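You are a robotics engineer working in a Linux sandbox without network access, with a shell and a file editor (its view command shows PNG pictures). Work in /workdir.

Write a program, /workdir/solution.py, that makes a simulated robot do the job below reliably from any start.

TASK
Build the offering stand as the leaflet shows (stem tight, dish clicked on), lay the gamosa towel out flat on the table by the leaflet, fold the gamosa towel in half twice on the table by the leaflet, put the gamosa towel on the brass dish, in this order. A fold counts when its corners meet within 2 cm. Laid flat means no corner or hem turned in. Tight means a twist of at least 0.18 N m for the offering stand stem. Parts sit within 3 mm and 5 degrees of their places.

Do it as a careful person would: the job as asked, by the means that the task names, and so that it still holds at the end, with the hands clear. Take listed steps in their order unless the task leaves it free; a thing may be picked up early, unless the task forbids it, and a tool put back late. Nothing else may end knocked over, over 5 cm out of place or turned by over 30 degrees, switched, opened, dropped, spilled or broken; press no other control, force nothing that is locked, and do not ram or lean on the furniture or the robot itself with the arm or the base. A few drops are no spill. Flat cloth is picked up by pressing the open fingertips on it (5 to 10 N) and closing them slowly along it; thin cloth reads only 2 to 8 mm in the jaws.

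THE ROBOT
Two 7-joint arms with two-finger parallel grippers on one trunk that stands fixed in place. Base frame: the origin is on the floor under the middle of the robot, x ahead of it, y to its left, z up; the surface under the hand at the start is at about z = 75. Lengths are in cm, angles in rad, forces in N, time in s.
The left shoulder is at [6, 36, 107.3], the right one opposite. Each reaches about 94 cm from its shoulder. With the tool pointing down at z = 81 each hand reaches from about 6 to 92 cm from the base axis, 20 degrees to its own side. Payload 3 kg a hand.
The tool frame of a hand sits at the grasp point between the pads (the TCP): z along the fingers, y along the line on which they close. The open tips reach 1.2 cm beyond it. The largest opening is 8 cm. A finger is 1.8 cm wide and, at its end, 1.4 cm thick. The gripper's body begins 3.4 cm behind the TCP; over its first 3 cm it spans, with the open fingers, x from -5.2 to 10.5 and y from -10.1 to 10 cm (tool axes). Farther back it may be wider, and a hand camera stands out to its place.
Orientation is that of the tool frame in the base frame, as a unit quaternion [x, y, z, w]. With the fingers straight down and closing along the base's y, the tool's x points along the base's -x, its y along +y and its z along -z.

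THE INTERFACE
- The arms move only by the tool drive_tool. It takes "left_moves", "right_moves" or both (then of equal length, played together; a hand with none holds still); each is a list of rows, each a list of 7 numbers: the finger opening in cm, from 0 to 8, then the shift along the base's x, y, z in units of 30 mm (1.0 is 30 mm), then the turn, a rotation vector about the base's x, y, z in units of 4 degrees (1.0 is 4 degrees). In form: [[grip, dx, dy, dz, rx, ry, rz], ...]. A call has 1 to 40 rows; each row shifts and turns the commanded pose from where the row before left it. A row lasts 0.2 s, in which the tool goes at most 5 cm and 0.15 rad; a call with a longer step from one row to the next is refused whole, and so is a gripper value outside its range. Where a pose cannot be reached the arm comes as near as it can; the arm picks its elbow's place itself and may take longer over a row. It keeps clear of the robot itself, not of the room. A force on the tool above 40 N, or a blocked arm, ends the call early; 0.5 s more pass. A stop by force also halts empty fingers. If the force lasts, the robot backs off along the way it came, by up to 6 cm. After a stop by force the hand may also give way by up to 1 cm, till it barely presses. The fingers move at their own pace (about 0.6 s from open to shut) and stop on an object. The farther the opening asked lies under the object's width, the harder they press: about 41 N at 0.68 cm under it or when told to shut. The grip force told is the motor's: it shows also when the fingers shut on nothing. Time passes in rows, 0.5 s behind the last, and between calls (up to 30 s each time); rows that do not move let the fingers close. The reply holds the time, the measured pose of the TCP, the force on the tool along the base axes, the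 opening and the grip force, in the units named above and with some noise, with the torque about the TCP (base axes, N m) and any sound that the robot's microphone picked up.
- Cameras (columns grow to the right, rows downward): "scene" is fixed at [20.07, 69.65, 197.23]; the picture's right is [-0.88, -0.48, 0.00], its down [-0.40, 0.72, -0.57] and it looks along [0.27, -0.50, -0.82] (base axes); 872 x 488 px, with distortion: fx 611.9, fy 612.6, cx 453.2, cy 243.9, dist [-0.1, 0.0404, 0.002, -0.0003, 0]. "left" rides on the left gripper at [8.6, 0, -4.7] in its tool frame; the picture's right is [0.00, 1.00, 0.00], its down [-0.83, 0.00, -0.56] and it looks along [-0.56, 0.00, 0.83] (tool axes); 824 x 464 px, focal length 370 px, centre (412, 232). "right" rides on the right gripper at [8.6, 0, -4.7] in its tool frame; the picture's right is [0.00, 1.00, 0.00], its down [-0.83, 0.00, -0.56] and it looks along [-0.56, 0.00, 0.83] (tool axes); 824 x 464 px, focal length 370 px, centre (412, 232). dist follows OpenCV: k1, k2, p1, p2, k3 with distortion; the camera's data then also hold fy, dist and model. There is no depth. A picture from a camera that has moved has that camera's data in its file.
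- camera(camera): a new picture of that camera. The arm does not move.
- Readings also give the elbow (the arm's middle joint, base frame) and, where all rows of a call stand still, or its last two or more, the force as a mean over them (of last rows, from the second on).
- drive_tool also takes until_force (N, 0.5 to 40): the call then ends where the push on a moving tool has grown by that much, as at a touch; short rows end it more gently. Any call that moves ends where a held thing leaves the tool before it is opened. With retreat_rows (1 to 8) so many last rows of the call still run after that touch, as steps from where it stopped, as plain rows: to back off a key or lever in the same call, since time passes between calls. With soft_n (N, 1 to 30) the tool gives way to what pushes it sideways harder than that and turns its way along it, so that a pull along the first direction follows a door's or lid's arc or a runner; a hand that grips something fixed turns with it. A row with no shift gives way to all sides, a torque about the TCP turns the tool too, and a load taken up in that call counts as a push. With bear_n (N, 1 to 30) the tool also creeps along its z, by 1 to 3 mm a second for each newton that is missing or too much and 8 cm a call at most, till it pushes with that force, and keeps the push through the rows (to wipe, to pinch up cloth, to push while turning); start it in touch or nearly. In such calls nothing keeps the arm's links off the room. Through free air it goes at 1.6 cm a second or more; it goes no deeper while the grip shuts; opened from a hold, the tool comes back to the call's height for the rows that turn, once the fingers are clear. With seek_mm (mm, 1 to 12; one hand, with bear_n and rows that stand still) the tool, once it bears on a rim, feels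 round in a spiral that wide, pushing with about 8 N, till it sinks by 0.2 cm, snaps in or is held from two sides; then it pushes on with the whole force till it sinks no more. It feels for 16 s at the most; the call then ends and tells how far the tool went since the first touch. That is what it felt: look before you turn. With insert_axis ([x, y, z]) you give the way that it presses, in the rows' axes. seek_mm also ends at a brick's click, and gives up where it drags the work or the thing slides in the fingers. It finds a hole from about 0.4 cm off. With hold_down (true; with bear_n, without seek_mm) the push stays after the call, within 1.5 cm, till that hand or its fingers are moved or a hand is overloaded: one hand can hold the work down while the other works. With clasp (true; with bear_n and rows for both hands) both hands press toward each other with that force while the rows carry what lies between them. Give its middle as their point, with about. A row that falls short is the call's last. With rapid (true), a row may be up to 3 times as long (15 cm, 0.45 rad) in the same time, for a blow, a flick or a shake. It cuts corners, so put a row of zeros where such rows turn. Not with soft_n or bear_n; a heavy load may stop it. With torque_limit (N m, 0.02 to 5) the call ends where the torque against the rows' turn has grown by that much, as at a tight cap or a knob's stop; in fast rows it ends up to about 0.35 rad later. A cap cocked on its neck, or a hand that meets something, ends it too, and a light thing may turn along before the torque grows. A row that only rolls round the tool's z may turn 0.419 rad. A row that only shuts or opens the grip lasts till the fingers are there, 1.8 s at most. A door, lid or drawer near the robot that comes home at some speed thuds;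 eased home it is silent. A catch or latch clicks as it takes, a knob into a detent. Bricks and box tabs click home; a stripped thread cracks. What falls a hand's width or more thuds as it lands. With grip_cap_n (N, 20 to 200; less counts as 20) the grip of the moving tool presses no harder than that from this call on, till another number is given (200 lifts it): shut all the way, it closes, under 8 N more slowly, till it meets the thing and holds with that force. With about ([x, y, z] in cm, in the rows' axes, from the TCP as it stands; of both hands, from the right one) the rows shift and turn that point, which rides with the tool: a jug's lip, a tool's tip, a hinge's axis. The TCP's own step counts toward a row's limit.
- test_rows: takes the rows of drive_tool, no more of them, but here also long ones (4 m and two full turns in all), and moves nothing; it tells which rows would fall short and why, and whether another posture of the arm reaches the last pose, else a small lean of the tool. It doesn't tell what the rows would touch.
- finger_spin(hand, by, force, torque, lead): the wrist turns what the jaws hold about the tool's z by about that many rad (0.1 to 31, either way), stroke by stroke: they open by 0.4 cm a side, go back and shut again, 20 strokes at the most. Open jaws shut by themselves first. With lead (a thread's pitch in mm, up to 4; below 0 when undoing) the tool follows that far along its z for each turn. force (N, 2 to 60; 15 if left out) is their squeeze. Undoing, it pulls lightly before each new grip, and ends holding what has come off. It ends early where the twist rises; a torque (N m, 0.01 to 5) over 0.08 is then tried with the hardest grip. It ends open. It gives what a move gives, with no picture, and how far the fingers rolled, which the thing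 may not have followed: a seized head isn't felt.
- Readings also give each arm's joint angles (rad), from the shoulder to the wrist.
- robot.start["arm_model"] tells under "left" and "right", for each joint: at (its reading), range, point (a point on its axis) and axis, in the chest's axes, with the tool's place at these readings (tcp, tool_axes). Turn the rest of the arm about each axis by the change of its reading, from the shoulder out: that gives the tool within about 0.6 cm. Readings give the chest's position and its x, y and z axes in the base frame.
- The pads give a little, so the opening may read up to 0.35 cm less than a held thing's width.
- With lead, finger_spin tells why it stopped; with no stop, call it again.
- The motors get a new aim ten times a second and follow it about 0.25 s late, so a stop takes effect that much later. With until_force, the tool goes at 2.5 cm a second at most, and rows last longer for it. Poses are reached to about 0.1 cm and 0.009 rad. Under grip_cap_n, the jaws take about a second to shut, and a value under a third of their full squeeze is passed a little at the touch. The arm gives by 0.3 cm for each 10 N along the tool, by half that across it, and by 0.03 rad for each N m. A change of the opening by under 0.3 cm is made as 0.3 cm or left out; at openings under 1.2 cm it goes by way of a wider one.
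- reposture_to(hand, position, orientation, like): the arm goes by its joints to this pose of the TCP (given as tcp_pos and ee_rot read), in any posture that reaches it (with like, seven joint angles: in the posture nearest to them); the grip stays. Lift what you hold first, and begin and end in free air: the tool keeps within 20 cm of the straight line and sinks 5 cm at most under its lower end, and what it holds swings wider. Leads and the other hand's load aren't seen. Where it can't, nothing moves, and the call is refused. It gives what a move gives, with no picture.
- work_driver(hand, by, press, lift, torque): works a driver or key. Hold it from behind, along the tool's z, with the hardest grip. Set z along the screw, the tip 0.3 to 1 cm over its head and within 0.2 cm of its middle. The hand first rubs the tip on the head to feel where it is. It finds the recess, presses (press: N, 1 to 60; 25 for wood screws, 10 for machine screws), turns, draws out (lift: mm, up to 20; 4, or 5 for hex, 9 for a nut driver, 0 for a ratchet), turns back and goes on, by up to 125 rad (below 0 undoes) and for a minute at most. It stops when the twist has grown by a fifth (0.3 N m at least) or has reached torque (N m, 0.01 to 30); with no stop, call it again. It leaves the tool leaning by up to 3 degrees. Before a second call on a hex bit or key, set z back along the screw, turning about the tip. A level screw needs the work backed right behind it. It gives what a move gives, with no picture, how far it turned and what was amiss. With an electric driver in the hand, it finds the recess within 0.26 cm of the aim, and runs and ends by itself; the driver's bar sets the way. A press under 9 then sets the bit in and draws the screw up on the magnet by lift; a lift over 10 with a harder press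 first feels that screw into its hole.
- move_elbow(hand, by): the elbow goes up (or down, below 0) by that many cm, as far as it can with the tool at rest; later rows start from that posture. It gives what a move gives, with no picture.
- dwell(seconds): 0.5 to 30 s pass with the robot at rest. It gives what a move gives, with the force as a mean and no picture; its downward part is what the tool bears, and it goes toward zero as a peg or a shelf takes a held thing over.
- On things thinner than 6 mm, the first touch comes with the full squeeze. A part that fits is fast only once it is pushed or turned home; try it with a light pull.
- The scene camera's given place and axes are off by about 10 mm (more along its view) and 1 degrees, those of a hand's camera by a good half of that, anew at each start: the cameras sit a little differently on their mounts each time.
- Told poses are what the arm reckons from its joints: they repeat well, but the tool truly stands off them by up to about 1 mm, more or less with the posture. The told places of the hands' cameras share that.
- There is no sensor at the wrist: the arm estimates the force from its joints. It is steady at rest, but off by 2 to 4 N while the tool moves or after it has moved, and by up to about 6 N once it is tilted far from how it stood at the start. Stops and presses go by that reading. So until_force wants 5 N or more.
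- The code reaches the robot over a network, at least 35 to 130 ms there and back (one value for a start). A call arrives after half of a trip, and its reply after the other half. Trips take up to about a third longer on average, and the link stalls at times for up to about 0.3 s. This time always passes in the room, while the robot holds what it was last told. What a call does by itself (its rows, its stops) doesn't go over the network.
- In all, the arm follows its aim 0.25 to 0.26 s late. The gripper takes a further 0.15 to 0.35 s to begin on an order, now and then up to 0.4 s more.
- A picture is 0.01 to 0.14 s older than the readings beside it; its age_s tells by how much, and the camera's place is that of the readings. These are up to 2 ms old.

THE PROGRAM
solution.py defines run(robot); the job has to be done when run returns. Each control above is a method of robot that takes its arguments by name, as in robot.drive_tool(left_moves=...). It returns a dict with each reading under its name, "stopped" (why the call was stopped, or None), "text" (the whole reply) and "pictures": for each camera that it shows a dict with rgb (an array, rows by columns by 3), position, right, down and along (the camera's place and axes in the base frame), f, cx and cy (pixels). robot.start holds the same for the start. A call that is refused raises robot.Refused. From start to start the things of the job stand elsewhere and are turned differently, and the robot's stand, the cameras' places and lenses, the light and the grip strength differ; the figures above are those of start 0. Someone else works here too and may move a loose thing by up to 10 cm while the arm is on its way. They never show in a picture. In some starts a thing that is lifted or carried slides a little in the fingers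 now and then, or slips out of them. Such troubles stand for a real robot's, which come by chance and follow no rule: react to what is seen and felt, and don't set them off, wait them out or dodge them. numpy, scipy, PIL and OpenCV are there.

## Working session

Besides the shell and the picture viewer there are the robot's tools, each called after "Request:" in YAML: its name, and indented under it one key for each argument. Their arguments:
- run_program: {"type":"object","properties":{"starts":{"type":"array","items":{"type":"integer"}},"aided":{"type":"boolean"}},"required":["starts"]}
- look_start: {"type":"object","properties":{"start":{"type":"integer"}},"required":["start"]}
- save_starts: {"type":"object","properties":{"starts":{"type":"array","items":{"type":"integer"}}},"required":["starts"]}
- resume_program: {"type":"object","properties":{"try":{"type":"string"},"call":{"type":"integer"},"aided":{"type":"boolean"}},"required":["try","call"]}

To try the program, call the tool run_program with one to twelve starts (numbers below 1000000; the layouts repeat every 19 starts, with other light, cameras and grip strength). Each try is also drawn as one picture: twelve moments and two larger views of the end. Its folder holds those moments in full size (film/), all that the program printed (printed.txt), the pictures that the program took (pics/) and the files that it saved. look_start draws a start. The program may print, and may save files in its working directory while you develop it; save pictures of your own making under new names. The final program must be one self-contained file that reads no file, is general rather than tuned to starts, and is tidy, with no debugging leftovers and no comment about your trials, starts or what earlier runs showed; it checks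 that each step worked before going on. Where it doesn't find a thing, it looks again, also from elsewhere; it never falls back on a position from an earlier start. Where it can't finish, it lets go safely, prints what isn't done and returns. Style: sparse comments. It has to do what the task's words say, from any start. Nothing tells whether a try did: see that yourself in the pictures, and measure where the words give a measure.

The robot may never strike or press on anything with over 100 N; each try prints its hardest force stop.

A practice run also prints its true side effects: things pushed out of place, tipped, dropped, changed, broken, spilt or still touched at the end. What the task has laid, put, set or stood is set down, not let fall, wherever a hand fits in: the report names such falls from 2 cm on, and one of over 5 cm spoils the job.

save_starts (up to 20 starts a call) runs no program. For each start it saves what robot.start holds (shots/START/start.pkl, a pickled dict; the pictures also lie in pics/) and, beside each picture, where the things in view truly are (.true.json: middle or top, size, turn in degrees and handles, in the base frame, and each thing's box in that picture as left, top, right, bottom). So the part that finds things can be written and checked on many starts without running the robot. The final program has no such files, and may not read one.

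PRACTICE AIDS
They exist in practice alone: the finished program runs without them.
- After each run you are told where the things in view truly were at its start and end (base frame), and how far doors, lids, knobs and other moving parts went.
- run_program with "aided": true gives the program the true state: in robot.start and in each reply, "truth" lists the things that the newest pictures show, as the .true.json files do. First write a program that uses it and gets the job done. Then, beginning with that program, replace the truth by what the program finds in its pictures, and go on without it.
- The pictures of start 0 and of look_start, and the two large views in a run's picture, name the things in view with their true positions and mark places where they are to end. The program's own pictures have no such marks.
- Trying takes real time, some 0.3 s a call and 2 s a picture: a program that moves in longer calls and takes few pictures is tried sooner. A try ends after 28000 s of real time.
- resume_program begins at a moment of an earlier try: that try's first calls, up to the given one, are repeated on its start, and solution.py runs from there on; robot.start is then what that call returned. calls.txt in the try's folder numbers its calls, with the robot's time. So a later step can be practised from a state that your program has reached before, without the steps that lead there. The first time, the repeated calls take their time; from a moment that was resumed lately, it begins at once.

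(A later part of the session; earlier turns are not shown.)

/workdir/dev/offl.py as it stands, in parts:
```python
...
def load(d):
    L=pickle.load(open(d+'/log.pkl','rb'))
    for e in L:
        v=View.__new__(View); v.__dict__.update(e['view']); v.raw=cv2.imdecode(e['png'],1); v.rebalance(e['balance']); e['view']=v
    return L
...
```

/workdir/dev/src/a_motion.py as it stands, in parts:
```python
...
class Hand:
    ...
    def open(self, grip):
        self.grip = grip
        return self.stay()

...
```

```bash
cd /workdir/dev; cat src/g_towel.py; cat src/h_run.py
```

```text
def gaze(hand, place, height, yaw=0.0):
    """A picture of a place on the table from above, or from as far out as the arm reaches."""
    for back in range(0, 40, 3):
        pose = viewpoint(at(place - back * heading(yaw), TABLE + height), yaw, rad(10) + math.atan2(back, height))
        if hand.stretch(pose) < 68:
            break
    hand.grip = 8
    hand.move(*hand.way_to(pose, 0))
    return hand.look()


class Towel:
    """Lays the towel flat with a long hem toward the robot, folds it twice and puts it on the dish."""
    LENGTH, WIDTH = 41.2, 26.3
    DISH_FLOOR = 91.55
    DOUBLED, PACKET = np.array([20.6, 26.3]), np.array([20.6, 13.2])
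    FLAP, SLANT = 4.1, rad(44)

    def __init__(self, rig, dish):
        self.rig, self.dish = rig, dish
        self.left, self.right = rig.hands
        self.near = max(3.5, self.left.shoulder[0] + 29)
        self.tolerance = 1.8

    def go(self, hand, *way, **options):
        return hand.move(*(hand.reaching(pose) for pose in way), **options)

    def together(self, pairs, **options):
        """Moves both hands through pairs of poses, raised where a leaning gripper would graze the table."""
        ways = {hand: [] for hand in self.rig.hands}
        for pair in pairs:
            points = np.vstack([hand_points(pose, 0) for pose in pair.values()])
            lowest = points[points[:, 0] > -1, 2].min()
            for hand, pose in pair.items():
                ways[hand].append(pose.moved(UP * max(TABLE + 0.4 - lowest, 0)))
        self.rig.move(ways, **options)
        self.holding(*ways)

    def carry(self, middles, apart, yaw, **options):
        """Moves the hands side by side along a way of their middle, their cameras turned outward by yaw."""
        square = angle_of(apart) - math.pi / 2
        self.together([{hand: hand.reaching(Pose(middle + hand.side * at(apart, 0) / 2, square - hand.side * yaw), 70)
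                        for hand in self.rig.hands} for middle in np.array(middles)], **options)

    def in_line(self, middle, apart):
        """Poses for the left hand beyond the right one, which leans back to keep the wrists apart."""
        out = unit(apart)
        far = self.left.reaching(Pose(middle + at(apart, 0) / 2, angle_of(out)), 70, out)
        near = self.right.reaching(Pose(middle - at(apart, 0) / 2, far.yaw, far.lean + rad(14) * out), 70.5)
        return {self.left: far, self.right: near}

    def holding(self, *hands):
        if min(hand.gap for hand in hands) < 0.08:
            raise Trouble('the cloth is not in the fingers')

    def pinch(self, poses):
        """Presses open fingertips on the cloth under their poses and closes them along it; tells whether that held."""
        for hand, pose in poses.items():
            hand.grip = 4.4
            hand.move(pose, step=2.5)
            hand.settle(pose)
            hand.touch(-6 * UP, force=6, step=0.4)
            hand.grip = 0
        self.rig.drive({hand: [[grip] + [0.0] * 6 for grip in (4.4, 4.4, 4.4, 4.4, 3.3, 2.3, 1.3, 0.0, 0.0)] for hand in poses}, bear_n=7)
        self.rig.move({hand: [hand.pose.moved(2.5 * UP)] for hand in poses}, step=1)
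        return min(hand.gap for hand in poses) > 0.08

    def fits(self, hand, pose):
        """Whether a hand can work under a pose: within reach, on the table and clear of the leaflet and the dish."""
        pose = pose.level(TABLE + TIP)
        points = hand_points(pose, 5)
        return (pose.pos[0] > 2.5 and abs(pose.pos[1]) < HALF_WIDTH - 2.5 and 20 < hand.stretch(pose) < 71 and norm(pose.lean) < rad(32)
                and (points[:, 0] < LEAFLET - 1 + 0.3 * (points[:, 2] - TABLE)).all()
                and np.linalg.norm(points[:, :2] - self.dish, axis=1).min() > 17.5)

    def over(self, hand, corner, inset=3.3, height=6):
        spot = corner.tip + inset * corner.inward
        easy = hand.easy_yaw(spot)
        pose = Pose(at(spot, TABLE + TIP), easy + np.clip(wrap(angle_of(corner.inward) - easy), -rad(158), rad(158)))
        return hand.reaching(pose, 70.5, heading(pose.yaw) * np.sign(math.cos(pose.yaw - hand.bearing(spot)))).level(TABLE + height)

    def pinch_corner(self, hand, corner):
        for inset in (3.3, 3.5, 3.8, 4.2):
            hand.grip = 8
            self.go(hand, *hand.way_to(self.over(hand, corner, inset, 16), 0))
            sheet = Sheet(hand.look(), corner.tip - 12, corner.tip + 12)
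            seen = sheet.corners(0.6 if corner.curled else 0.25) + sheet.curled_corners(corner.tip + 40 * corner.hem, corner.side)
            corner = next((other for other in seen if other.side == corner.side and norm(other.tip - corner.tip) < 3), None)
            if corner is None:
                break
            if corner.curled:
                hand.grip = 3
                hand.move(self.over(hand, corner, 5.6), self.over(hand, corner, 5.6, 2.1), self.over(hand, corner, inset - 0.5, 2.1), step=1)
            if self.pinch({hand: self.over(hand, corner, inset, 2.1 if corner.curled else 5)}):
                return
        raise Trouble('the corner was not caught')

    def trail(self, yaw):
        """Lets the towel hang from the left hand and draws it out along the table."""
        left, x = self.left, 15
        self.go(left, left.pose.level(max(left.pos[2], 104)), Pose((x, 6, 124), yaw), Pose((x, -3, 124), yaw), step=3)
        self.rig.call('dwell', seconds=1)
        self.go(left, *(Pose((x, y, z), yaw) for y, z in ((2, 117), (21, 103), (39, 95))), step=2)
        self.holding(left)

    def turn_out(self, sheet):
        """Lifts the trailing end and lays it away from the robot, which brings the side of the long hem on top."""
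        left, right = self.left.pos, self.right
        away = np.linalg.norm(sheet.cloth - left[:2], axis=1)
        end = sheet.cloth[abs(away - away.max() + 3.5) < 0.5].mean(0)
        if not self.pinch({right: right.reaching(Pose(at(end, TABLE + 6), angle_of(left[:2] - end)), 71)}):
            return
        start = Pose(left + unit(np.array([9, end[1], 101]) - left) * (norm(right.pos - left) - 2), rad(90))
        self.go(right, start, step=2.5)
        if right.touch(unit(start.pos - left) * (43 - norm(start.pos - left)), force=6, step=0.4):
            right.move(right.pose.moved(unit(left - right.pos)))
        span = norm(right.pos - left)
        self.holding(*self.rig.hands)
        self.go(right, *(Pose((x, left[1] - math.sqrt(span ** 2 - (x - left[0]) ** 2 - (z - left[2]) ** 2), z), rad(90))
                         for x, z in ((7, 98), (14, 91), (21, 84), (26, 79.5))), step=1.5)
        right.open(7)
        right.move(right.pose.level(96))

    def second_corner(self):
        """Finds the corner at the other end of the long hem that the left hand holds."""
        for turns_left in (3, 2, 1, 0):
            sheet = Sheet(gaze(self.right, np.array([16, 13]), 34, rad(70)))
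            for corner in sheet.corners() + sheet.curled_corners(self.left.pos[:2], -1):
                toward = self.left.pos - at(corner.tip, TABLE)
                if corner.side < 0 and 26 < norm(toward) < 41 and corner.hem @ unit(toward[:2]) > 0.5:
                    return corner
            if turns_left:
                self.turn_out(sheet)
        raise Trouble('no second corner showed')

    def tauten(self, most):
        """Draws the hands apart in small steps till the cloth between them is just taut."""
        left, right = self.left, self.right
        apart, pulls = unit(left.pos - right.pos), []
        while norm(left.pos - right.pos) < most and not (pulls and pulls[-1] > pulls[0] + 4.5):
            step = {hand: self.rig.row(0, hand.pose, hand.pose.moved(hand.side * 0.25 * apart)) for hand in self.rig.hands}
            self.rig.drive({hand: [row] for hand, row in step.items()})
            pulls.append((right.force - left.force) @ apart / 2)
            self.holding(left, right)
        return norm(left.pos - right.pos)

    def let_go(self, grip=7.0):
        """Opens both hands at once, in the air, so that the pleats spring flat."""
        for hand in self.rig.hands:
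            hand.grip = grip
        self.rig.drive({hand: [[grip] + [0.0] * 6] * 2 for hand in self.rig.hands})

    def withdraw(self):
        self.rig.move({hand: [hand.pose.level(86), hand.reaching(hand.pose.moved([0, 3 if hand.side > 0 else -12, 0]).level(104), 70)]
                       for hand in self.rig.hands})
        self.right.park()

    def smooth(self):
        """Strokes the two corners that were just let go outward with the shut fingertips."""
        hands = self.rig.hands
        outward = {hand: unit([-1, hand.side, 0]) for hand in hands}
        self.rig.move({hand: [hand.pose.moved(outward[hand] + 2 * UP)] for hand in hands})
        for hand in hands:
            hand.open(0)
            hand.move(hand.pose.level(TABLE + 3))
            hand.touch(-3 * UP)
        self.rig.move({hand: [hand.pose.moved(1.8 * outward[hand])] for hand in hands}, step=0.3, bear_n=4)

    def lay(self):
        near = self.near
        far, y = next(((far, y) for far, y in ((30, 18), (28.5, 18), (27.5, 17), (27, 15))
                       if all(norm(hand.reaching(Pose((near + far, y + 19 * hand.side, 101), 0), 70).lean) < rad(48) for hand in self.rig.hands)), (26.5, 13))
        far = min(far, 34.5 - near)
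        span = min(norm(self.left.pos - self.right.pos) - 2, 33)
        self.carry([(near + 12, y + 2, 106)], (0, span), rad(45), step=2.5)
        span = self.tauten(39)
        self.carry([(near + x, y, z) for x, z in ((far - 1.5, 104), (far, 101.5))], (0, span), rad(45), step=2)
        self.rig.call('dwell', seconds=1)
        self.carry([(near + x, y, z) for x, z in ((far - 1, 99.5), (21, 96.5), (13, 90.5), (6.5, 82.5), (4.5, 79))], (0, span), rad(45), step=1.5)
        self.let_go()
        self.smooth()
        self.withdraw()

    def drop_off(self, *hands):
        """Sets down what the hands hold, away from the table's edges."""
        middle = np.mean([hand.pos for hand in hands], 0)
        shift = at(np.clip(middle[:2], (12, 4), (22, 32)), 80) - middle
        self.rig.move({hand: [hand.reaching(Pose(hand.pos + shift * [1, 1, down], hand.pose.yaw)) for down in (0.5, 1)] for hand in hands}, step=2)
        self.let_go()

    def take_anywhere(self, hand, sheet, level, usable):
        """Pinches the towel as far out as is usable."""
        spots = sheet.points[cv2.erode(sheet.mask.astype(np.uint8), disc(5)) > 0][::30]
        poses = [Pose(at(spot, level + 8), hand.easy_yaw(spot) + rad(45) * hand.side) for spot in spots]
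        poses = sorted(filter(usable, poses), key=lambda pose: -norm(pose.pos[:2] - sheet.cloth.mean(0)))
        for pose in poses[:40:10]:
            self.go(hand, *hand.way_to(pose, level + 14))
            if self.pinch({hand: pose}):
                return True
        return False

    def fetch(self):
        """Brings the towel back from the dish or from the right side of the table."""
        hand = self.right
        self.left.park()
        view = gaze(hand, self.dish + [-6, 8], 50)
        if not (self.take_anywhere(hand, Sheet(view, self.dish - 17, self.dish + 17, self.DISH_FLOOR + 0.4), self.DISH_FLOOR,
                                   lambda pose: norm(pose.pos[:2] - self.dish) < 9.5)
                or self.take_anywhere(hand, Sheet(view, (-2, -HALF_WIDTH), (LEAFLET, 20)), TABLE, lambda pose: self.fits(hand, pose))):
            raise Trouble('the towel was not found within reach')
        self.go(hand, hand.pose.level(hand.pos[2] + 22), Pose((15, 8, 112), 0), step=2)
        self.drop_off(hand)
        hand.park()

    def shuffle(self, sheet, corners):
        """Draws the towel out anew, so that other corners may show."""
        if corners:
            self.pinch_corner(self.left, corners[0])
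        elif not self.take_anywhere(self.left, sheet, TABLE, lambda pose: self.fits(self.left, pose)):
            return self.fetch()
        self.trail(rad(70))
        self.drop_off(self.left)

    def unfurl(self, sheet, corners):
        """Takes the two corners of a long hem and lays the towel out by them, if a corner offers itself."""
        lefts, rights = ([corner for corner in corners if self.fits(hand, self.over(hand, corner))] for hand in self.rig.hands)
        firsts = [corner for corner in lefts if corner.side > 0]
        pairs = [(a, b) for a in firsts for b in rights if b.side < 0 and 28 < a.tip[1] - b.tip[1] < 43
                 and min(a.hem @ unit(b.tip - a.tip), b.hem @ unit(a.tip - b.tip)) > 0.8]
        if pairs:
            for hand, corner in zip(self.rig.hands, pairs[0]):
                self.pinch_corner(hand, corner)
        elif firsts:
            self.pinch_corner(self.left, firsts[0])
            self.trail(0)
            self.pinch_corner(self.right, self.second_corner())
        else:
            return self.shuffle(sheet, lefts)
        self.lay()

    def flat_tips(self, sheet, corners):
        """The four tips from near left round to far left, if the towel lies flat with a long hem toward the robot."""
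        quad = [corner for direction in ((-1, 1), (-1, -1), (1, -1), (1, 1)) for corner in corners
                if norm(corner.tip - sheet.tip(direction)) < 1.5]
        if len(quad) == 4:
            tips, inner = (np.array([corner.tip + inset * corner.inward for corner in quad]) for inset in (0, 2))
            sides = np.roll(tips, -1, 0) - tips
            if (abs(np.linalg.norm(sides, axis=1) - [self.LENGTH, self.WIDTH] * 2).max() < 1.5 and abs(sides[0, 0]) < 6
                    and sheet.amount(sheet.mask, np.linspace(inner, np.roll(inner, -1, 0), 40)).min() > 0.5):
                return list(tips)

    def spread(self):
        for _ in range(10):
            try:
                sheet = Sheet(gaze(self.left, np.array([self.near + 13, 17]), 46))
                corners = sheet.corners()
                tips = self.flat_tips(sheet, corners)
                if tips:
                    return sheet, tips
                self.unfurl(sheet, corners)
            except Trouble as trouble:
                print(f'Could not lay the towel flat: {trouble}.')
                self.recover()
        raise Stuck('lay the towel flat')

    def recover(self):
        holders = [hand for hand in self.rig.hands if hand.grip == 0 and hand.gap > 0.08]
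        self.retire(*(hand for hand in self.rig.hands if hand not in holders))
        with suppress(Trouble):
            if self.right in holders and norm(self.right.pos[:2] - self.dish) < 14:
                self.go(self.right, Pose(at(self.dish, self.DISH_FLOOR + 4), self.right.pose.yaw), step=2)
            elif holders and max(hand.pos[2] for hand in holders) > TABLE + 6:
                self.drop_off(*holders)
        self.let_go()
        self.retire(*holders)

    def retire(self, *hands):
        """Takes empty hands up and apart, out from under the table's edge first, and parks them."""
        for hand in hands:
            hand.grip, pose = 6, hand.pose
            if pose.pos[2] < 100:
                with suppress(Trouble):
                    back = pose.moved([-3 * (pose.pos[0] < 1), 0, 0])
                    hand.move(back, back.moved([0, 3 * hand.side, 0]).level(max(pose.pos[2] + 3, 85)), step=2)
        for hand in hands:
            with suppress(Trouble):
                hand.park()

    def check(self, tips, what):
        miss = max(norm(a - b) for a, b in itertools.combinations(tips, 2))
        if miss > self.tolerance:
            raise Trouble(f'the corners {what} are {miss:.1f} cm apart')

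    def fold_across(self, sheet, tips):
        """Lifts the towel by the middles of its long hems, so that the halves hang together, and drags it down again.

        The drag ends low over the table, which draws the upper layer level with the lower one.
        """
        left, right = self.rig.hands
        across = unit(tips[2] + tips[3] - tips[0] - tips[1])
        near, far = sheet.hem_middle(tips[:2], across), sheet.hem_middle(tips[2:], -across)
        middle = (near + far) / 2
        poses = self.in_line(at(middle, TABLE + 4), far - near - 5.6 * across)
        self.go(left, poses[left].moved([0, 18, 0]).level(108))
        right.bias += at(near - Sheet(gaze(right, near - [0, 4], 34)).hem_middle(tips[:2], across), 0)
        self.go(right, poses[right].moved([0, -15, 0]).level(105))
        self.rig.move({hand: [hand.reaching(pose.moved([0, 8 * hand.side, 3]))] for hand, pose in poses.items()})
        if not self.pinch(poses):
            raise Trouble('the middle of the towel was not caught')
        apart = (left.pos - right.pos)[:2]
        x, square = self.near + 13, np.array([norm(apart), 0])
        self.together([self.in_line(at(middle, 98), apart), self.in_line((x, -5, 98), square)], step=1.2)
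        self.rig.call('dwell', seconds=1)
        self.together([self.in_line((x, y, z), square) for y, z in
                       ((-4, 95.5), (3, 92), (11, 86), (18.5, 81), (22, 77.2), (24, 76.8), (22.5, 79.5))], step=1.2)
        self.let_go(4)
        self.withdraw()
        return np.array([x, 14])

    def pair(self, sheet, hem, end):
        """Checks a corner of the first fold; a hidden layer is as much shorter as the top one is longer."""
        outer, top = sheet.stack(hem, end)
        hidden = 2 * max((sheet.edge(top + 3 * end, hem) - outer) @ hem - 20.5, 0) * ((top - outer) @ hem < 0.5)
        self.check([top, outer + hidden * hem], 'of the first fold')

    def folded(self, hand, middle, size, level=TABLE):
        """The top corner of the folded towel about a place, and the picture's map of it."""
        sheet = Sheet(gaze(hand, middle - [2, 3], level - TABLE + 17 + 0.7 * size[1]), middle - 19, middle + 19, level + 0.3)
        return sheet.top_corner((1, 0) if level == TABLE else (1, 1)), sheet

    def push_out(self, corner, size):
        """Pushes the folded towel by its long crease, turning it, till its corners stand out over the table's edge."""
        hand = self.left
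        for _ in range(4):
            middle = corner.middle(size)
            behind = corner.hem if size[0] < size[1] else corner.end
            turn = rad(60) - angle_of(corner.hem)
            spin = turned(UP * turn)[:2, :2]
            way = heading(min(angle_of(behind) + turn / 2, rad(62)))
            shift = -way * max((middle + spin @ (corner.tip - middle))[0] + 4.5, 0) / way[0]
            lever = (size @ size / 14 * turn - size.min() / 2 * shift @ left_of(spin @ behind + behind) / 2) / (norm(shift) + 0.1)
            finger = middle + size.min() / 2 * behind + np.clip(lever, 4.8 - size.max() / 2, size.max() / 2 - 4.8) * left_of(behind)
            start = Pose(at(finger + 2.5 * behind, TABLE + 3), angle_of(behind) - math.pi * (size[0] < size[1]))
            hand.grip = 6
            self.go(hand, *hand.way_to(start, 83))
            hand.touch(-3 * UP)
            z = hand.pos[2] + 0.2
            self.go(hand, start.level(z), start.to(at(finger + 0.5 * behind, z)),
                    Pose(at(middle + shift + spin @ (finger - middle), z), start.yaw + turn), step=0.5, turn=0.04)
            hand.move(hand.pose.moved(at(behind, 6)))
            corner, sheet = self.folded(hand, middle + shift, size)
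            if corner.tip[0] < -3.5:
                return corner, sheet
        raise Trouble('the towel did not slide to the edge')

    def clamp(self, spot, pointing, least):
        """Takes overhanging corners by their faces: the lower finger comes under them and lifts them against the upper one."""
        hand = self.right
        under = Pose(at(spot, TABLE - 0.3), pointing + rad(90), heading(pointing) * self.SLANT)
        back = at(-4.5 * heading(pointing), 0)
        hand.grip = 7.5
        hand.move(under.moved([5, -6, 24]), under.moved(back + 8 * UP))
        hand.move(under.moved(back), under, under.moved(3 * UP), step=0.8)
        hand.open(0)
        hand.stay(2)
        if hand.gap < least:
            raise Trouble('not all layers are in the fingers')

    def scoop(self, edge, inward):
        """Takes a hem with the left hand: the inner finger pins it while the outer one comes in from the bare table."""
        def pose(gap):
            return Pose(at(edge + inward * (self.FLAP - gap / 2), TABLE + 3), angle_of(inward) - math.pi / 2,
                        inward * (0.01 + 0.15 / (max(gap, 1.3) + 1.4)))

        hand, gaps = self.left, (*np.linspace(self.FLAP + 0.4, 1.3, 4).tolist(), 0.0)
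        hand.grip, start = gaps[0], pose(gaps[0])
        self.go(hand, start.moved([0, 6, 12]), start.moved(3 * UP))
        hand.settle(start)
        hand.touch(-3 * UP)
        for before, gap in zip(gaps, gaps[1:]):
            half = self.rig.row(gap, pose(before), pose(before).toward(pose(gap), 0.5))
            with suppress(Trouble):
                self.rig.drive({hand: [half] * 2 + [[gap] + [0.0] * 6] * (1 if gap else 3)}, bear_n=8)
        hand.grip = 0
        hand.move(hand.pose.moved(2 * UP), step=1)

    def take_hem(self, middle):
        """Takes the near hem of the doubled towel, the right hand at its corners and the left one at the crease."""
        corner, sheet = self.folded(self.left, middle, self.DOUBLED)
        for end in (corner.end, -corner.end):
            self.pair(sheet, corner.hem, end)
        corner, sheet = self.push_out(corner, self.DOUBLED)
        edge = sheet.edge(corner.tip + 17.4 * corner.hem + 3 * corner.end, -corner.end)
        self.go(self.left, Pose(at(edge + [0, 14], 100), rad(-90)))
        self.clamp(corner.tip + 2.4 * corner.hem + 2.4 * corner.end, angle_of(corner.end), 0.17)
        self.scoop(edge, corner.end)
        return corner

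    def sling(self, stations, span, **options):
        """Moves the held hem through stations: the right fingertips' place, the heading of the hem and the slope of the cloth."""
        pairs = []
        for place, angle, slope in stations:
            hem, ahead, slope = heading(rad(angle)), heading(rad(angle - 90)), rad(slope)
            near = self.right.reaching(Pose(place, rad(angle), ahead * np.clip(slope, 0, self.SLANT)), 70)
            far = place + at(span * hem, 0) + 0.4 * at(ahead * math.sin(slope), -math.cos(slope))
            far = self.left.reaching(Pose(far, rad(angle - 180)), 70)
            pairs.append({hand: pose.moved(-TIP * pose.rot[:, 2]) for hand, pose in ((self.right, near), (self.left, far))})
        self.together(pairs, **options)

    def fold_along(self, middle):
        """Lifts the doubled towel by its near hem, drags the far half into its place and brings the hem back onto it."""
        left, right = self.rig.hands
        corner = self.take_hem(middle)
        y, span, angle = 3, (left.pos - right.pos)[:2] @ corner.hem, math.degrees(angle_of(corner.hem))
        self.sling([(at(right.pos[:2] + 3 * corner.end, 86), angle, 40), ((3, y + 1, 97), 75, 15), ((1.5, y, 101.5), 90, 0)], span, step=1.5)
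        self.rig.call('dwell', seconds=1)
        self.sling([((x, y, z), 90, slope) for x, z, slope in ((2.5, 98.5, 0), (9, 94, -15), (17, 87, -40), (23, 79.5, -70), (25.5, 76.4, -85),
                                                               (28, 76.2, -90), (25.5, 80, -60), (19, 84, 0))], span, step=1.2)
        lower = Sheet(right.look(), (0.5, y - 12), (16, y + 4), TABLE + 0.25).stack(np.array([0, 1]), np.array([1, 0]))
        goal = np.mean(lower, 0) + [2.8, 1.6]
        self.sling([(at(goal + [4, 0], 81.5), 90, 55), (at(goal, 78.5), 90, 80)], span, step=1)
        left.grip, right.grip = 7, 3
        self.rig.drive({hand: [[hand.grip] + [0.0] * 6] * 2 for hand in self.rig.hands})
        right.move(right.pose.moved([-4, 0, 1.5]), step=1)
        self.withdraw()
        corner, _ = self.folded(left, lower[0] + [6.6, 10.3], self.PACKET)
        self.check([*lower, corner.tip], 'of the second fold')
        return corner

    def offer(self, corner):
        """Takes the packet by its corners and draws it over the rim onto the dish."""
        hand = self.right
        corner, _ = self.push_out(corner, self.PACKET)
        self.left.park()
        inward = unit(3.6 * corner.hem + 2.6 * corner.end)
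        self.clamp(corner.tip + inward * min((-0.3 - corner.tip[0]) / inward[0], 4.6), rad(45), 0.36)
        start, (x, y) = hand.pose, self.dish
        self.go(hand, start.moved([2, 2, 7]), Pose((11, start.pos[1] + 4, 101), start.yaw),
                Pose((x, y + 26, 113), math.pi), step=1.5, turn=0.1)
        self.holding(hand)
        self.go(hand, *(Pose((x, y + ahead, z), math.pi, (0, rad(lean)))
                        for ahead, z, lean in ((12, 110, 0), (2, 103, 10), (-6.7, 95.5, 20))), step=1.2)
        self.holding(hand)
        hand.open(4)
        hand.move(hand.pose.moved([0, -3, 4]), hand.pose.level(106), step=1.5)
        corner, sheet = self.folded(hand, self.dish, self.PACKET, self.DISH_FLOOR)
        self.check(sheet.stack(corner.hem, corner.end), 'on the dish')
        if norm(corner.middle(self.PACKET) - self.dish) > 6:
            raise Trouble('the packet is not in the middle of the dish')

    def serve(self):
        """Folds are undone and made anew if their corners miss, with more patience at first than later."""
        for self.tolerance in (1.8, 1.9, 2.0, 2.5, 4.0):
            try:
                return self.offer(self.fold_along(self.fold_across(*self.spread())))
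            except Trouble as trouble:
                print(f'Starting over with the towel: {trouble}.')
                self.recover()
        raise Stuck('fold the towel and put it on the dish')


def run(robot):
    rig = Rig(robot)
    try:
        views = persist('find the table', lambda: survey(rig), lambda: [hand.park() for hand in rig.hands], 3)
        stand = Stand(rig)
        stand.build(views)
        rig.right.park()
        Towel(rig, stand.dish.place).serve()
    except (Stuck, Trouble) as step:
        print(f'Not done: {step}, and what follows it.')
    for hand in rig.hands:
        with suppress(Trouble):
            hand.open(8)
            hand.park()
```

```bash
cd /workdir/dev; ls ../runs | tail -14; cat x_hook.py x_tow.py x_full.py; cat t_l.py t_z.py t_v.py offl.py
```

```text
116_start116
117_start116
118_start135
118_start136
118_start137
118_start138
118_start139
118_start140
118_start143
118_start144
118_start145
118_start146
118_start148
118_start149
import re, pickle as _pk, time as _tm
np.set_printoptions(precision=2, suppress=True, linewidth=200)
T0 = _tm.time(); SPENT = {}; CAP = [55]; LOG = []; TRUTH = {}; _look = Hand.look; _call = Rig.call; CALLS = [0]
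def _c(self, control, **kw):
    CALLS[0] += 1
    if _tm.time() - T0 > CAP[0] * 60: print('CAP'); raise SystemExit
    t0 = _tm.time(); r = _call(self, control, **kw); e = SPENT.setdefault(control, [0, 0]); e[0] += 1; e[1] += _tm.time() - t0
    if r.get('truth'):
        for t in r['truth']:
            if 'centre' in t or t['name'] not in TRUTH: TRUTH[t['name']] = t
    return r
Rig.call = _c
def true(rig, name, key='centre'):
    return rig.local([t for n, t in TRUTH.items() if n.endswith(name)][0][key])
def _l(self):
    v = _look(self); rig = self.rig
    import inspect
    tr = {n: {k: (rig.local(x) if k in ('centre', 'own_corners') else x) for k, x in t.items()} for n, t in TRUTH.items()}
    LOG.append(dict(call=CALLS[0], hand=self.name, png=cv2.imencode('.png', v.raw)[1], view={k: x for k, x in v.__dict__.items() if k not in ('raw', 'rgb')}, pos=self.pos, rot=self.rot, grip=self.grip, truth=tr,
                    by=[f.function for f in inspect.stack()[1:4]], frame=(rig.origin, rig.axes)))
    return v
Hand.look = _l
def dump(rig):
    out = []
    for e in LOG:
        v = e['view']; h = getattr(rig, e['hand'])
        out.append(dict(e, balance=h.balance, mount=h.mount))
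    _pk.dump(out, open('log.pkl', 'wb'))
VERB = [1]
def watch(owner, name, show):
    f = getattr(owner, name) if not isinstance(owner, dict) else owner[name]
    def g(*a, **k):
        r = f(*a, **k)
        if VERB[0]:
            s = show(r, *a, **k)
            if s: print(s, end=' ')
        return r
    owner.__setitem__(name, g) if isinstance(owner, dict) else setattr(owner, name, g)
_drive = Rig.drive
def _d(self, rows, **o):
    try: return _drive(self, rows, **o)
    except Trouble as t:
        print('\n  !call', CALLS[0], t, [(h.name[0], h.pos.round(1).tolist(), h.gap) for h in rows], re.findall(r'[^\n]*out of reach[^\n]*', self.state['text'])); raise
Rig.drive = _d
RIG = []
def corners_true(rig):
    return true(rig, 'towel', 'own_corners')
def tw(rig, tag=''):
    rig.call('camera', camera='scene')
    if 'gamosa towel' not in TRUTH: return
    t = TRUTH['gamosa towel']; k = corners_true(rig)
    d = np.linalg.norm(k[:, None] - k[None], axis=2); d2 = np.linalg.norm(k[:, None, :2] - k[None, :, :2], axis=2)
    x = ' SPREAD %.1f/%.1f' % (d2.max(), d.max()) if d.max() < 9 else ' PAIRS %.1f %.1f' % tuple(np.sort(d[np.triu_indices(4, 1)])[:2]) if np.sort(d[np.triu_indices(4, 1)])[1] < 5 else ''
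    print('\n W%d' % CALLS[0], _tm.strftime('%M'), tag, str(k.round(1).tolist()).replace(', ', ',').replace('],[', ' ').strip('[]'), t['lies_open'], t['top_z'], x, end=' '); return k
watch(Sheet, 'corners', lambda r, *a: '<' + ' '.join('%.1f,%.1f%s%.1f' % (*c.tip, '?RL'[c.side], c.score) for c in r) + '>')
watch(Sheet, 'stack', lambda r, *a: 'out%.1f,%.1f top%.1f,%.1f' % (*r[0], *r[1]))
for name in ('turn_out', 'lay', 'fold_across', 'push_out', 'offer', 'drop_off'):
    watch(Towel, name, lambda r, t, *a, name=name: tw(t.rig, name) is None and '')
watch(Towel, 'pinch', lambda r, t, hs: 'p' + '/'.join('%.2f' % h.gap for h in hs))
watch(Sheet, 'top_corner', lambda r, *a: 'tc%.1f,%.1f@%.0f:%.1f' % (*r.tip, math.degrees(angle_of(r.hem)), r.score))
watch(Towel, 'clamp', lambda r, t, *a: 'c%.2f' % t.right.gap)
_chk = Towel.check
def _check(self, tips, what):
    print('chk%.1f' % max(norm(a - b) for a, b in itertools.combinations(tips, 2)), end=' ')
    if 'second' in what: tw(self.rig, 'packet')
    return _chk(self, tips, what)
Towel.check = _check
watch(Sheet, 'curled_corners', lambda r, *a: r and 'curl%.1f,%.1f:%.1f' % (*r[0].tip, r[0].score))
def _held(r, t, *a):
    t.rig.call('camera', camera='scene'); k = corners_true(t.rig); p = t.right.pos + TIP * t.right.rot[:, 2]
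    return 'l%.2f A%s D%s' % (t.left.gap, *(((k[i] - p) @ t.right.rot)[::2].round(1) for i in np.argsort(np.linalg.norm(k - p, axis=1))[:2]))
watch(Towel, 'scoop', _held)
RIG = []
_run = run; _R = Rig.__init__
def _ri(self, robot): _R(self, robot); RIG[:] = [self]
Rig.__init__ = _ri
def spent(): return 'real %d cpu %d %s robot %d' % (_tm.time() - T0, _tm.process_time(), ' '.join('%s %d/%ds' % (k[:6], *v) for k, v in SPENT.items()), RIG[0].state.get('clock', 0))
watch(Stand, 'build', lambda r, s, *a: 'STATE %d %s %s' % (CALLS[0], {'dish': s.dish.place.round(2).tolist()}, spent()))
def run(robot):
    try: _run(robot)
    except SystemExit: pass
    finally: dump(RIG[0]); print('\nEND', spent())
exec(open('offl.py').read())
for d in sys.argv[1:]:
    L=pickle.load(open(glob.glob('../runs/%s*'%d)[0]+'/log.pkl','rb'))
    print(d,' '.join('%d:c%d:%s'%(i,e['call'],(e['by'][1] if e['by'][0] in('gaze','overhead') else e['by'][0])[:8]) for i,e in enumerate(L) if i>9))
exec(open('offl.py').read())
# t_z.py cols box RUN:idx,idx ...   (box = x0,y0,x1,y1,z)
ims=[]; st=float(os.environ.get('ST',.08)); x0,y0,x1,y1,z=map(float,sys.argv[2].split(','))
for a in sys.argv[3:]:
    r,ii=a.split(':'); L=load(glob.glob('../runs/%s*'%r.replace('/','_start'))[0])
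    for i in ii.split(','):
        e=L[int(i)]
        P=grid((x0,y0),(x1,y1),st); c,ok=e['view'].sample(at(P,z),464); im=u8(255*(c/255)**1.5).copy()
        if 'gamosa towel' in e['truth'] and 'own_corners' in e['truth']['gamosa towel']:
          for n,p in zip('CBAD',tru(e,'towel','own_corners')):
            q=tuple(int(v) for v in ((p[:2]-(x0,y0))/st)[::-1]); cv2.circle(im,q,2,(0,0,255),-1); cv2.putText(im,n,q,0,.5,(0,200,255),1)
        cv2.putText(im,'%s:%s'%(r,i),(3,14),0,.5,(255,255,0),1); ims.append(im)
mont(ims,int(sys.argv[1]))
exec(open('offl.py').read())
import sys
L=load(sorted(glob.glob('../runs/%s_*'%sys.argv[1]))[int(os.environ.get('I',0))])
sel=[int(a) for a in sys.argv[3:]] or range(len(L))
ims=[]
for i in sel:
    e=L[i]; v=e['view']; im=u8(v.rgb).copy(); fl=e["hand"]=="right" and v.axes[2,2]>-.6
    if 'gamosa towel' in e['truth']:
        for n,p in zip('CBAD',v.pixels(tru(e,'towel','own_corners'))): cv2.putText(im,n,tuple(int(x) for x in np.clip(p,-999,2000)),0,.6,(0,0,255),2)
    if fl: im=im[::-1,::-1].copy()
    cv2.putText(im,'%d c%d %s'%(i,e['call'],e['by'][:2]),(5,20),0,.6,(255,255,0),2); ims.append(cv2.resize(im,None,fx=float(os.environ.get('S',.7)),fy=float(os.environ.get('S',.7)),interpolation=cv2.INTER_AREA))
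mont(ims,int(sys.argv[2]))
import pickle,sys,time,glob,json,os
SRC='/workdir/dev/src/'
exec(''.join(open(f).read() for f in sorted(glob.glob(SRC+'[a-p]_*.py'))))
np.set_printoptions(precision=2,suppress=True,linewidth=200)
class Fake:
    start={}
def fake_rig(): return Rig(Fake())
def put(rig,h,pos,rot): rig.state={**rig.state,h+'_tcp_pos':pos,h+'_ee_rot':Rotation.from_matrix(rot).as_quat()}
def mont(ims,cols,out='/workdir/tmp/a.png'):
    H=max(i.shape[0] for i in ims); W=max(i.shape[1] for i in ims); L=[]
    for i in ims:
        b=np.zeros((H+2,W+2,3),np.uint8); b[:i.shape[0],:i.shape[1]]=i if i.ndim==3 else i[...,None]; L.append(b)
    while len(L)%cols: L.append(L[0]*0)
    cv2.imwrite(out,np.vstack([np.hstack(L[i:i+cols]) for i in range(0,len(L),cols)])[...,::-1])
def load(d):
    L=pickle.load(open(d+'/log.pkl','rb'))
    for e in L:
        v=View.__new__(View); v.__dict__.update(e['view']); v.raw=cv2.imdecode(e['png'],1); v.rebalance(e['balance']); e['view']=v
    return L
def tru(e,name,key='centre'): return np.array([t for n,t in e['truth'].items() if n.endswith(name)][0][key])
def u8(a): return np.clip(a,0,255).astype(np.uint8)
def draw(s,views,z=75.1,corners=None,extra=()):
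    c,ok=views[0].sample(at(s.points,z)); a=u8(c*(.5+.5*ok[...,None])).copy()
    cs,_=cv2.findContours(s.mask.astype(np.uint8),cv2.RETR_LIST,cv2.CHAIN_APPROX_NONE); cv2.drawContours(a,cs,-1,(0,200,0),1)
    P=lambda p: tuple(int(round(x)) for x in ((p[:2]-s.points[0,0])/s.STEP)[::-1])
    for k in (s.corners(.2) if corners is None else corners):
        cv2.line(a,P(k.tip),P(k.tip+4*k.hem),(0,0,255),1); cv2.line(a,P(k.tip),P(k.tip+3*k.end),(0,255,255),1)
        cv2.putText(a,'%.2f%s'%(k.score,'?RL'[k.side]),P(k.tip-2*k.inward),0,.45,(255,255,0),1)
    for p in extra: cv2.circle(a,P(p),2,(255,0,255),-1)
    return a
def oldview(f):
    j=json.load(open(f.replace('.png','.json'))); j['rgb']=cv2.imread(f)[...,::-1]; rig=fake_rig(); rig.adopt_frame(np.array([42.5,0]),0)
    rig.left.balance=np.array([1,1,1.06]); return View(j,rig.left)
```

```bash
cd /workdir/dev; for s in 135 136 137 138 139 140 143 144 145 146 148 149; do echo "== $s"; python3 t_l.py 118_start$s 2>&1 | grep -i spread | cut -c1-110; done
```

```text
== 135
118_start135 10:c19:find 11:c22:find 12:c24:pick_upr 13:c32:over_rod 14:c40:find 15:c43:find 16:c45:pick_upr 1
== 136
118_start136 10:c19:find 11:c22:find 12:c24:pick_upr 13:c33:over_rod 14:c41:find 15:c44:find 16:c46:pick_upr 1
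== 137
118_start137 10:c19:find 11:c22:find 12:c24:pick_upr 13:c32:over_rod 14:c41:find 15:c44:find 16:c46:pick_upr 1
== 138
118_start138 10:c19:find 11:c22:find 12:c24:pick_upr 13:c31:over_rod 14:c42:find 15:c45:find 16:c47:pick_upr 1
== 139
118_start139 10:c19:find 11:c22:find 12:c24:pick_upr 13:c31:over_rod 14:c40:find 15:c43:find 16:c45:pick_upr 1
== 140
118_start140 10:c19:find 11:c22:find 12:c24:pick_upr 13:c31:over_rod 14:c40:find 15:c43:find 16:c45:pick_upr 1
== 143
118_start143 10:c19:find 11:c22:find 12:c24:pick_upr 13:c31:over_rod 14:c39:find 15:c42:find 16:c44:pick_upr 1
== 144
118_start144 10:c19:find 11:c22:find 12:c24:pick_upr 13:c32:over_rod 14:c39:find 15:c42:find 16:c44:pick_upr 1
== 145
118_start145 10:c19:find 11:c22:find 12:c24:pick_upr 13:c33:over_rod 14:c42:find 15:c45:find 16:c47:pick_upr 1
== 146
118_start146 10:c19:find 11:c22:find 12:c24:pick_upr 13:c33:over_rod 14:c40:find 15:c43:find 16:c45:pick_upr 1
== 148
118_start148 10:c19:find 11:c22:find 12:c24:pick_upr 13:c33:over_rod 14:c42:find 15:c45:find 16:c47:pick_upr 1
== 149
118_start149 10:c19:find 11:c22:find 12:c24:pick_upr 13:c33:over_rod 14:c42:find 15:c45:find 16:c47:pick_upr 1
```

```bash
cd /workdir/dev; cat > t_s.py <<'E'
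exec(open('offl.py').read())
for d in sys.argv[1:]:
    L=pickle.load(open(glob.glob('../runs/%s*'%d)[0]+'/log.pkl','rb'))
    nm=lambda e:(e['by'][1] if e['by'][0] in('gaze','overhead') else e['by'][0])
    i0=[i for i,e in enumerate(L) if nm(e)=='spread'][0]
    print(d,' '.join('%d:%s'%(i,{'spread':'S','pinch_corner':'p'+e['hand'][0],'second_corner':'2'}.get(nm(e),nm(e)[:6])) for i,e in enumerate(L) if i>=i0))
E
python3 t_s.py $(cd ../runs; ls -d 118*)
```

```text
118_start135 36:S 37:pl 38:2 39:2 40:pr 41:S 42:pl 43:pr 44:S 45:pl 46:pr 47:pr 48:S 49:pl 50:2 51:2 52:pr 53:pr 54:S 55:fold_a 56:folded 57:folded 58:folded 59:folded 60:folded 61:S
118_start136 43:S 44:pl 45:2 46:pr 47:S 48:S 49:pl 50:pl 51:2 52:pr 53:S 54:pl 55:pr 56:S 57:pl 58:pr 59:S 60:pl 61:pl 62:2 63:2 64:pr 65:S 66:pl
118_start137 37:S 38:pl 39:2 40:2 41:pr 42:S 43:pl 44:2 45:2 46:pr 47:pr 48:S 49:fold_a 50:folded 51:folded 52:fold_a 53:folded 54:folded 55:folded
118_start138 43:S 44:pl 45:2 46:2 47:pr 48:S 49:pl 50:2 51:pr 52:pr 53:S 54:pl 55:S 56:S 57:pl 58:S 59:pl 60:pl 61:S 62:S 63:pl 64:2 65:2 66:pr 67:S 68:pl 69:2 70:pr
118_start139 36:S 37:pl 38:2 39:2 40:pr 41:S 42:pl 43:S 44:S 45:S 46:pl 47:2 48:2 49:pr 50:S 51:pl 52:pr 53:S 54:pl 55:pr 56:S 57:pl 58:2 59:pr 60:S 61:pl 62:pr
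118_start140 36:S 37:pl 38:2 39:2 40:pr 41:S 42:pl 43:2 44:2 45:pr 46:S 47:pl 48:S 49:S 50:S 51:S 52:pl 53:S 54:pl 55:S
118_start143 36:S 37:pl 38:2 39:2 40:pr 41:S 42:fold_a 43:folded 44:folded 45:fold_a 46:folded 47:folded 48:S 49:S 50:S 51:S 52:pl 53:pl 54:2 55:pr 56:S 57:pl 58:pr
118_start144 36:S 37:S 38:S 39:pl 40:2 41:S 42:pl 43:S 44:pl 45:S 46:pl 47:2 48:pr 49:S 50:pl 51:2 52:S 53:pl 54:S 55:pl 56:S 57:pl
118_start145 36:S 37:pl 38:2 39:2 40:pr 41:pr 42:S 43:pl 44:2 45:pr 46:S 47:pl 48:pl 49:2 50:S 51:S 52:S 53:pl 54:2 55:pr 56:pr
118_start146 36:S 37:pl 38:2 39:2 40:pr 41:pr 42:S 43:pl 44:pr 45:S 46:pl 47:S 48:pl 49:pr 50:S 51:pl 52:2 53:2 54:S 55:S 56:pl 57:S
118_start148 42:S 43:pl 44:2 45:2 46:pr 47:S 48:pl 49:pr 50:S 51:pl 52:2 53:pr 54:S 55:pl 56:pr 57:S 58:pl 59:pr 60:S 61:pl 62:S 63:pl
118_start149 36:S 37:pl 38:2 39:2 40:pr 41:pr 42:S 43:fold_a 44:folded 45:folded 46:fold_a 47:folded 48:folded 49:folded
```

```bash
cd /workdir/dev; ST=.125 python3 t_z.py 4 -3,-8,38,44,75.1 118/135:41 118/136:47 118/137:42 118/138:48 118/139:41 118/140:41 118/143:41 118/145:42 118/146:42 118/148:47 118/149:42 118/135:36
```

```text
(no output)
```

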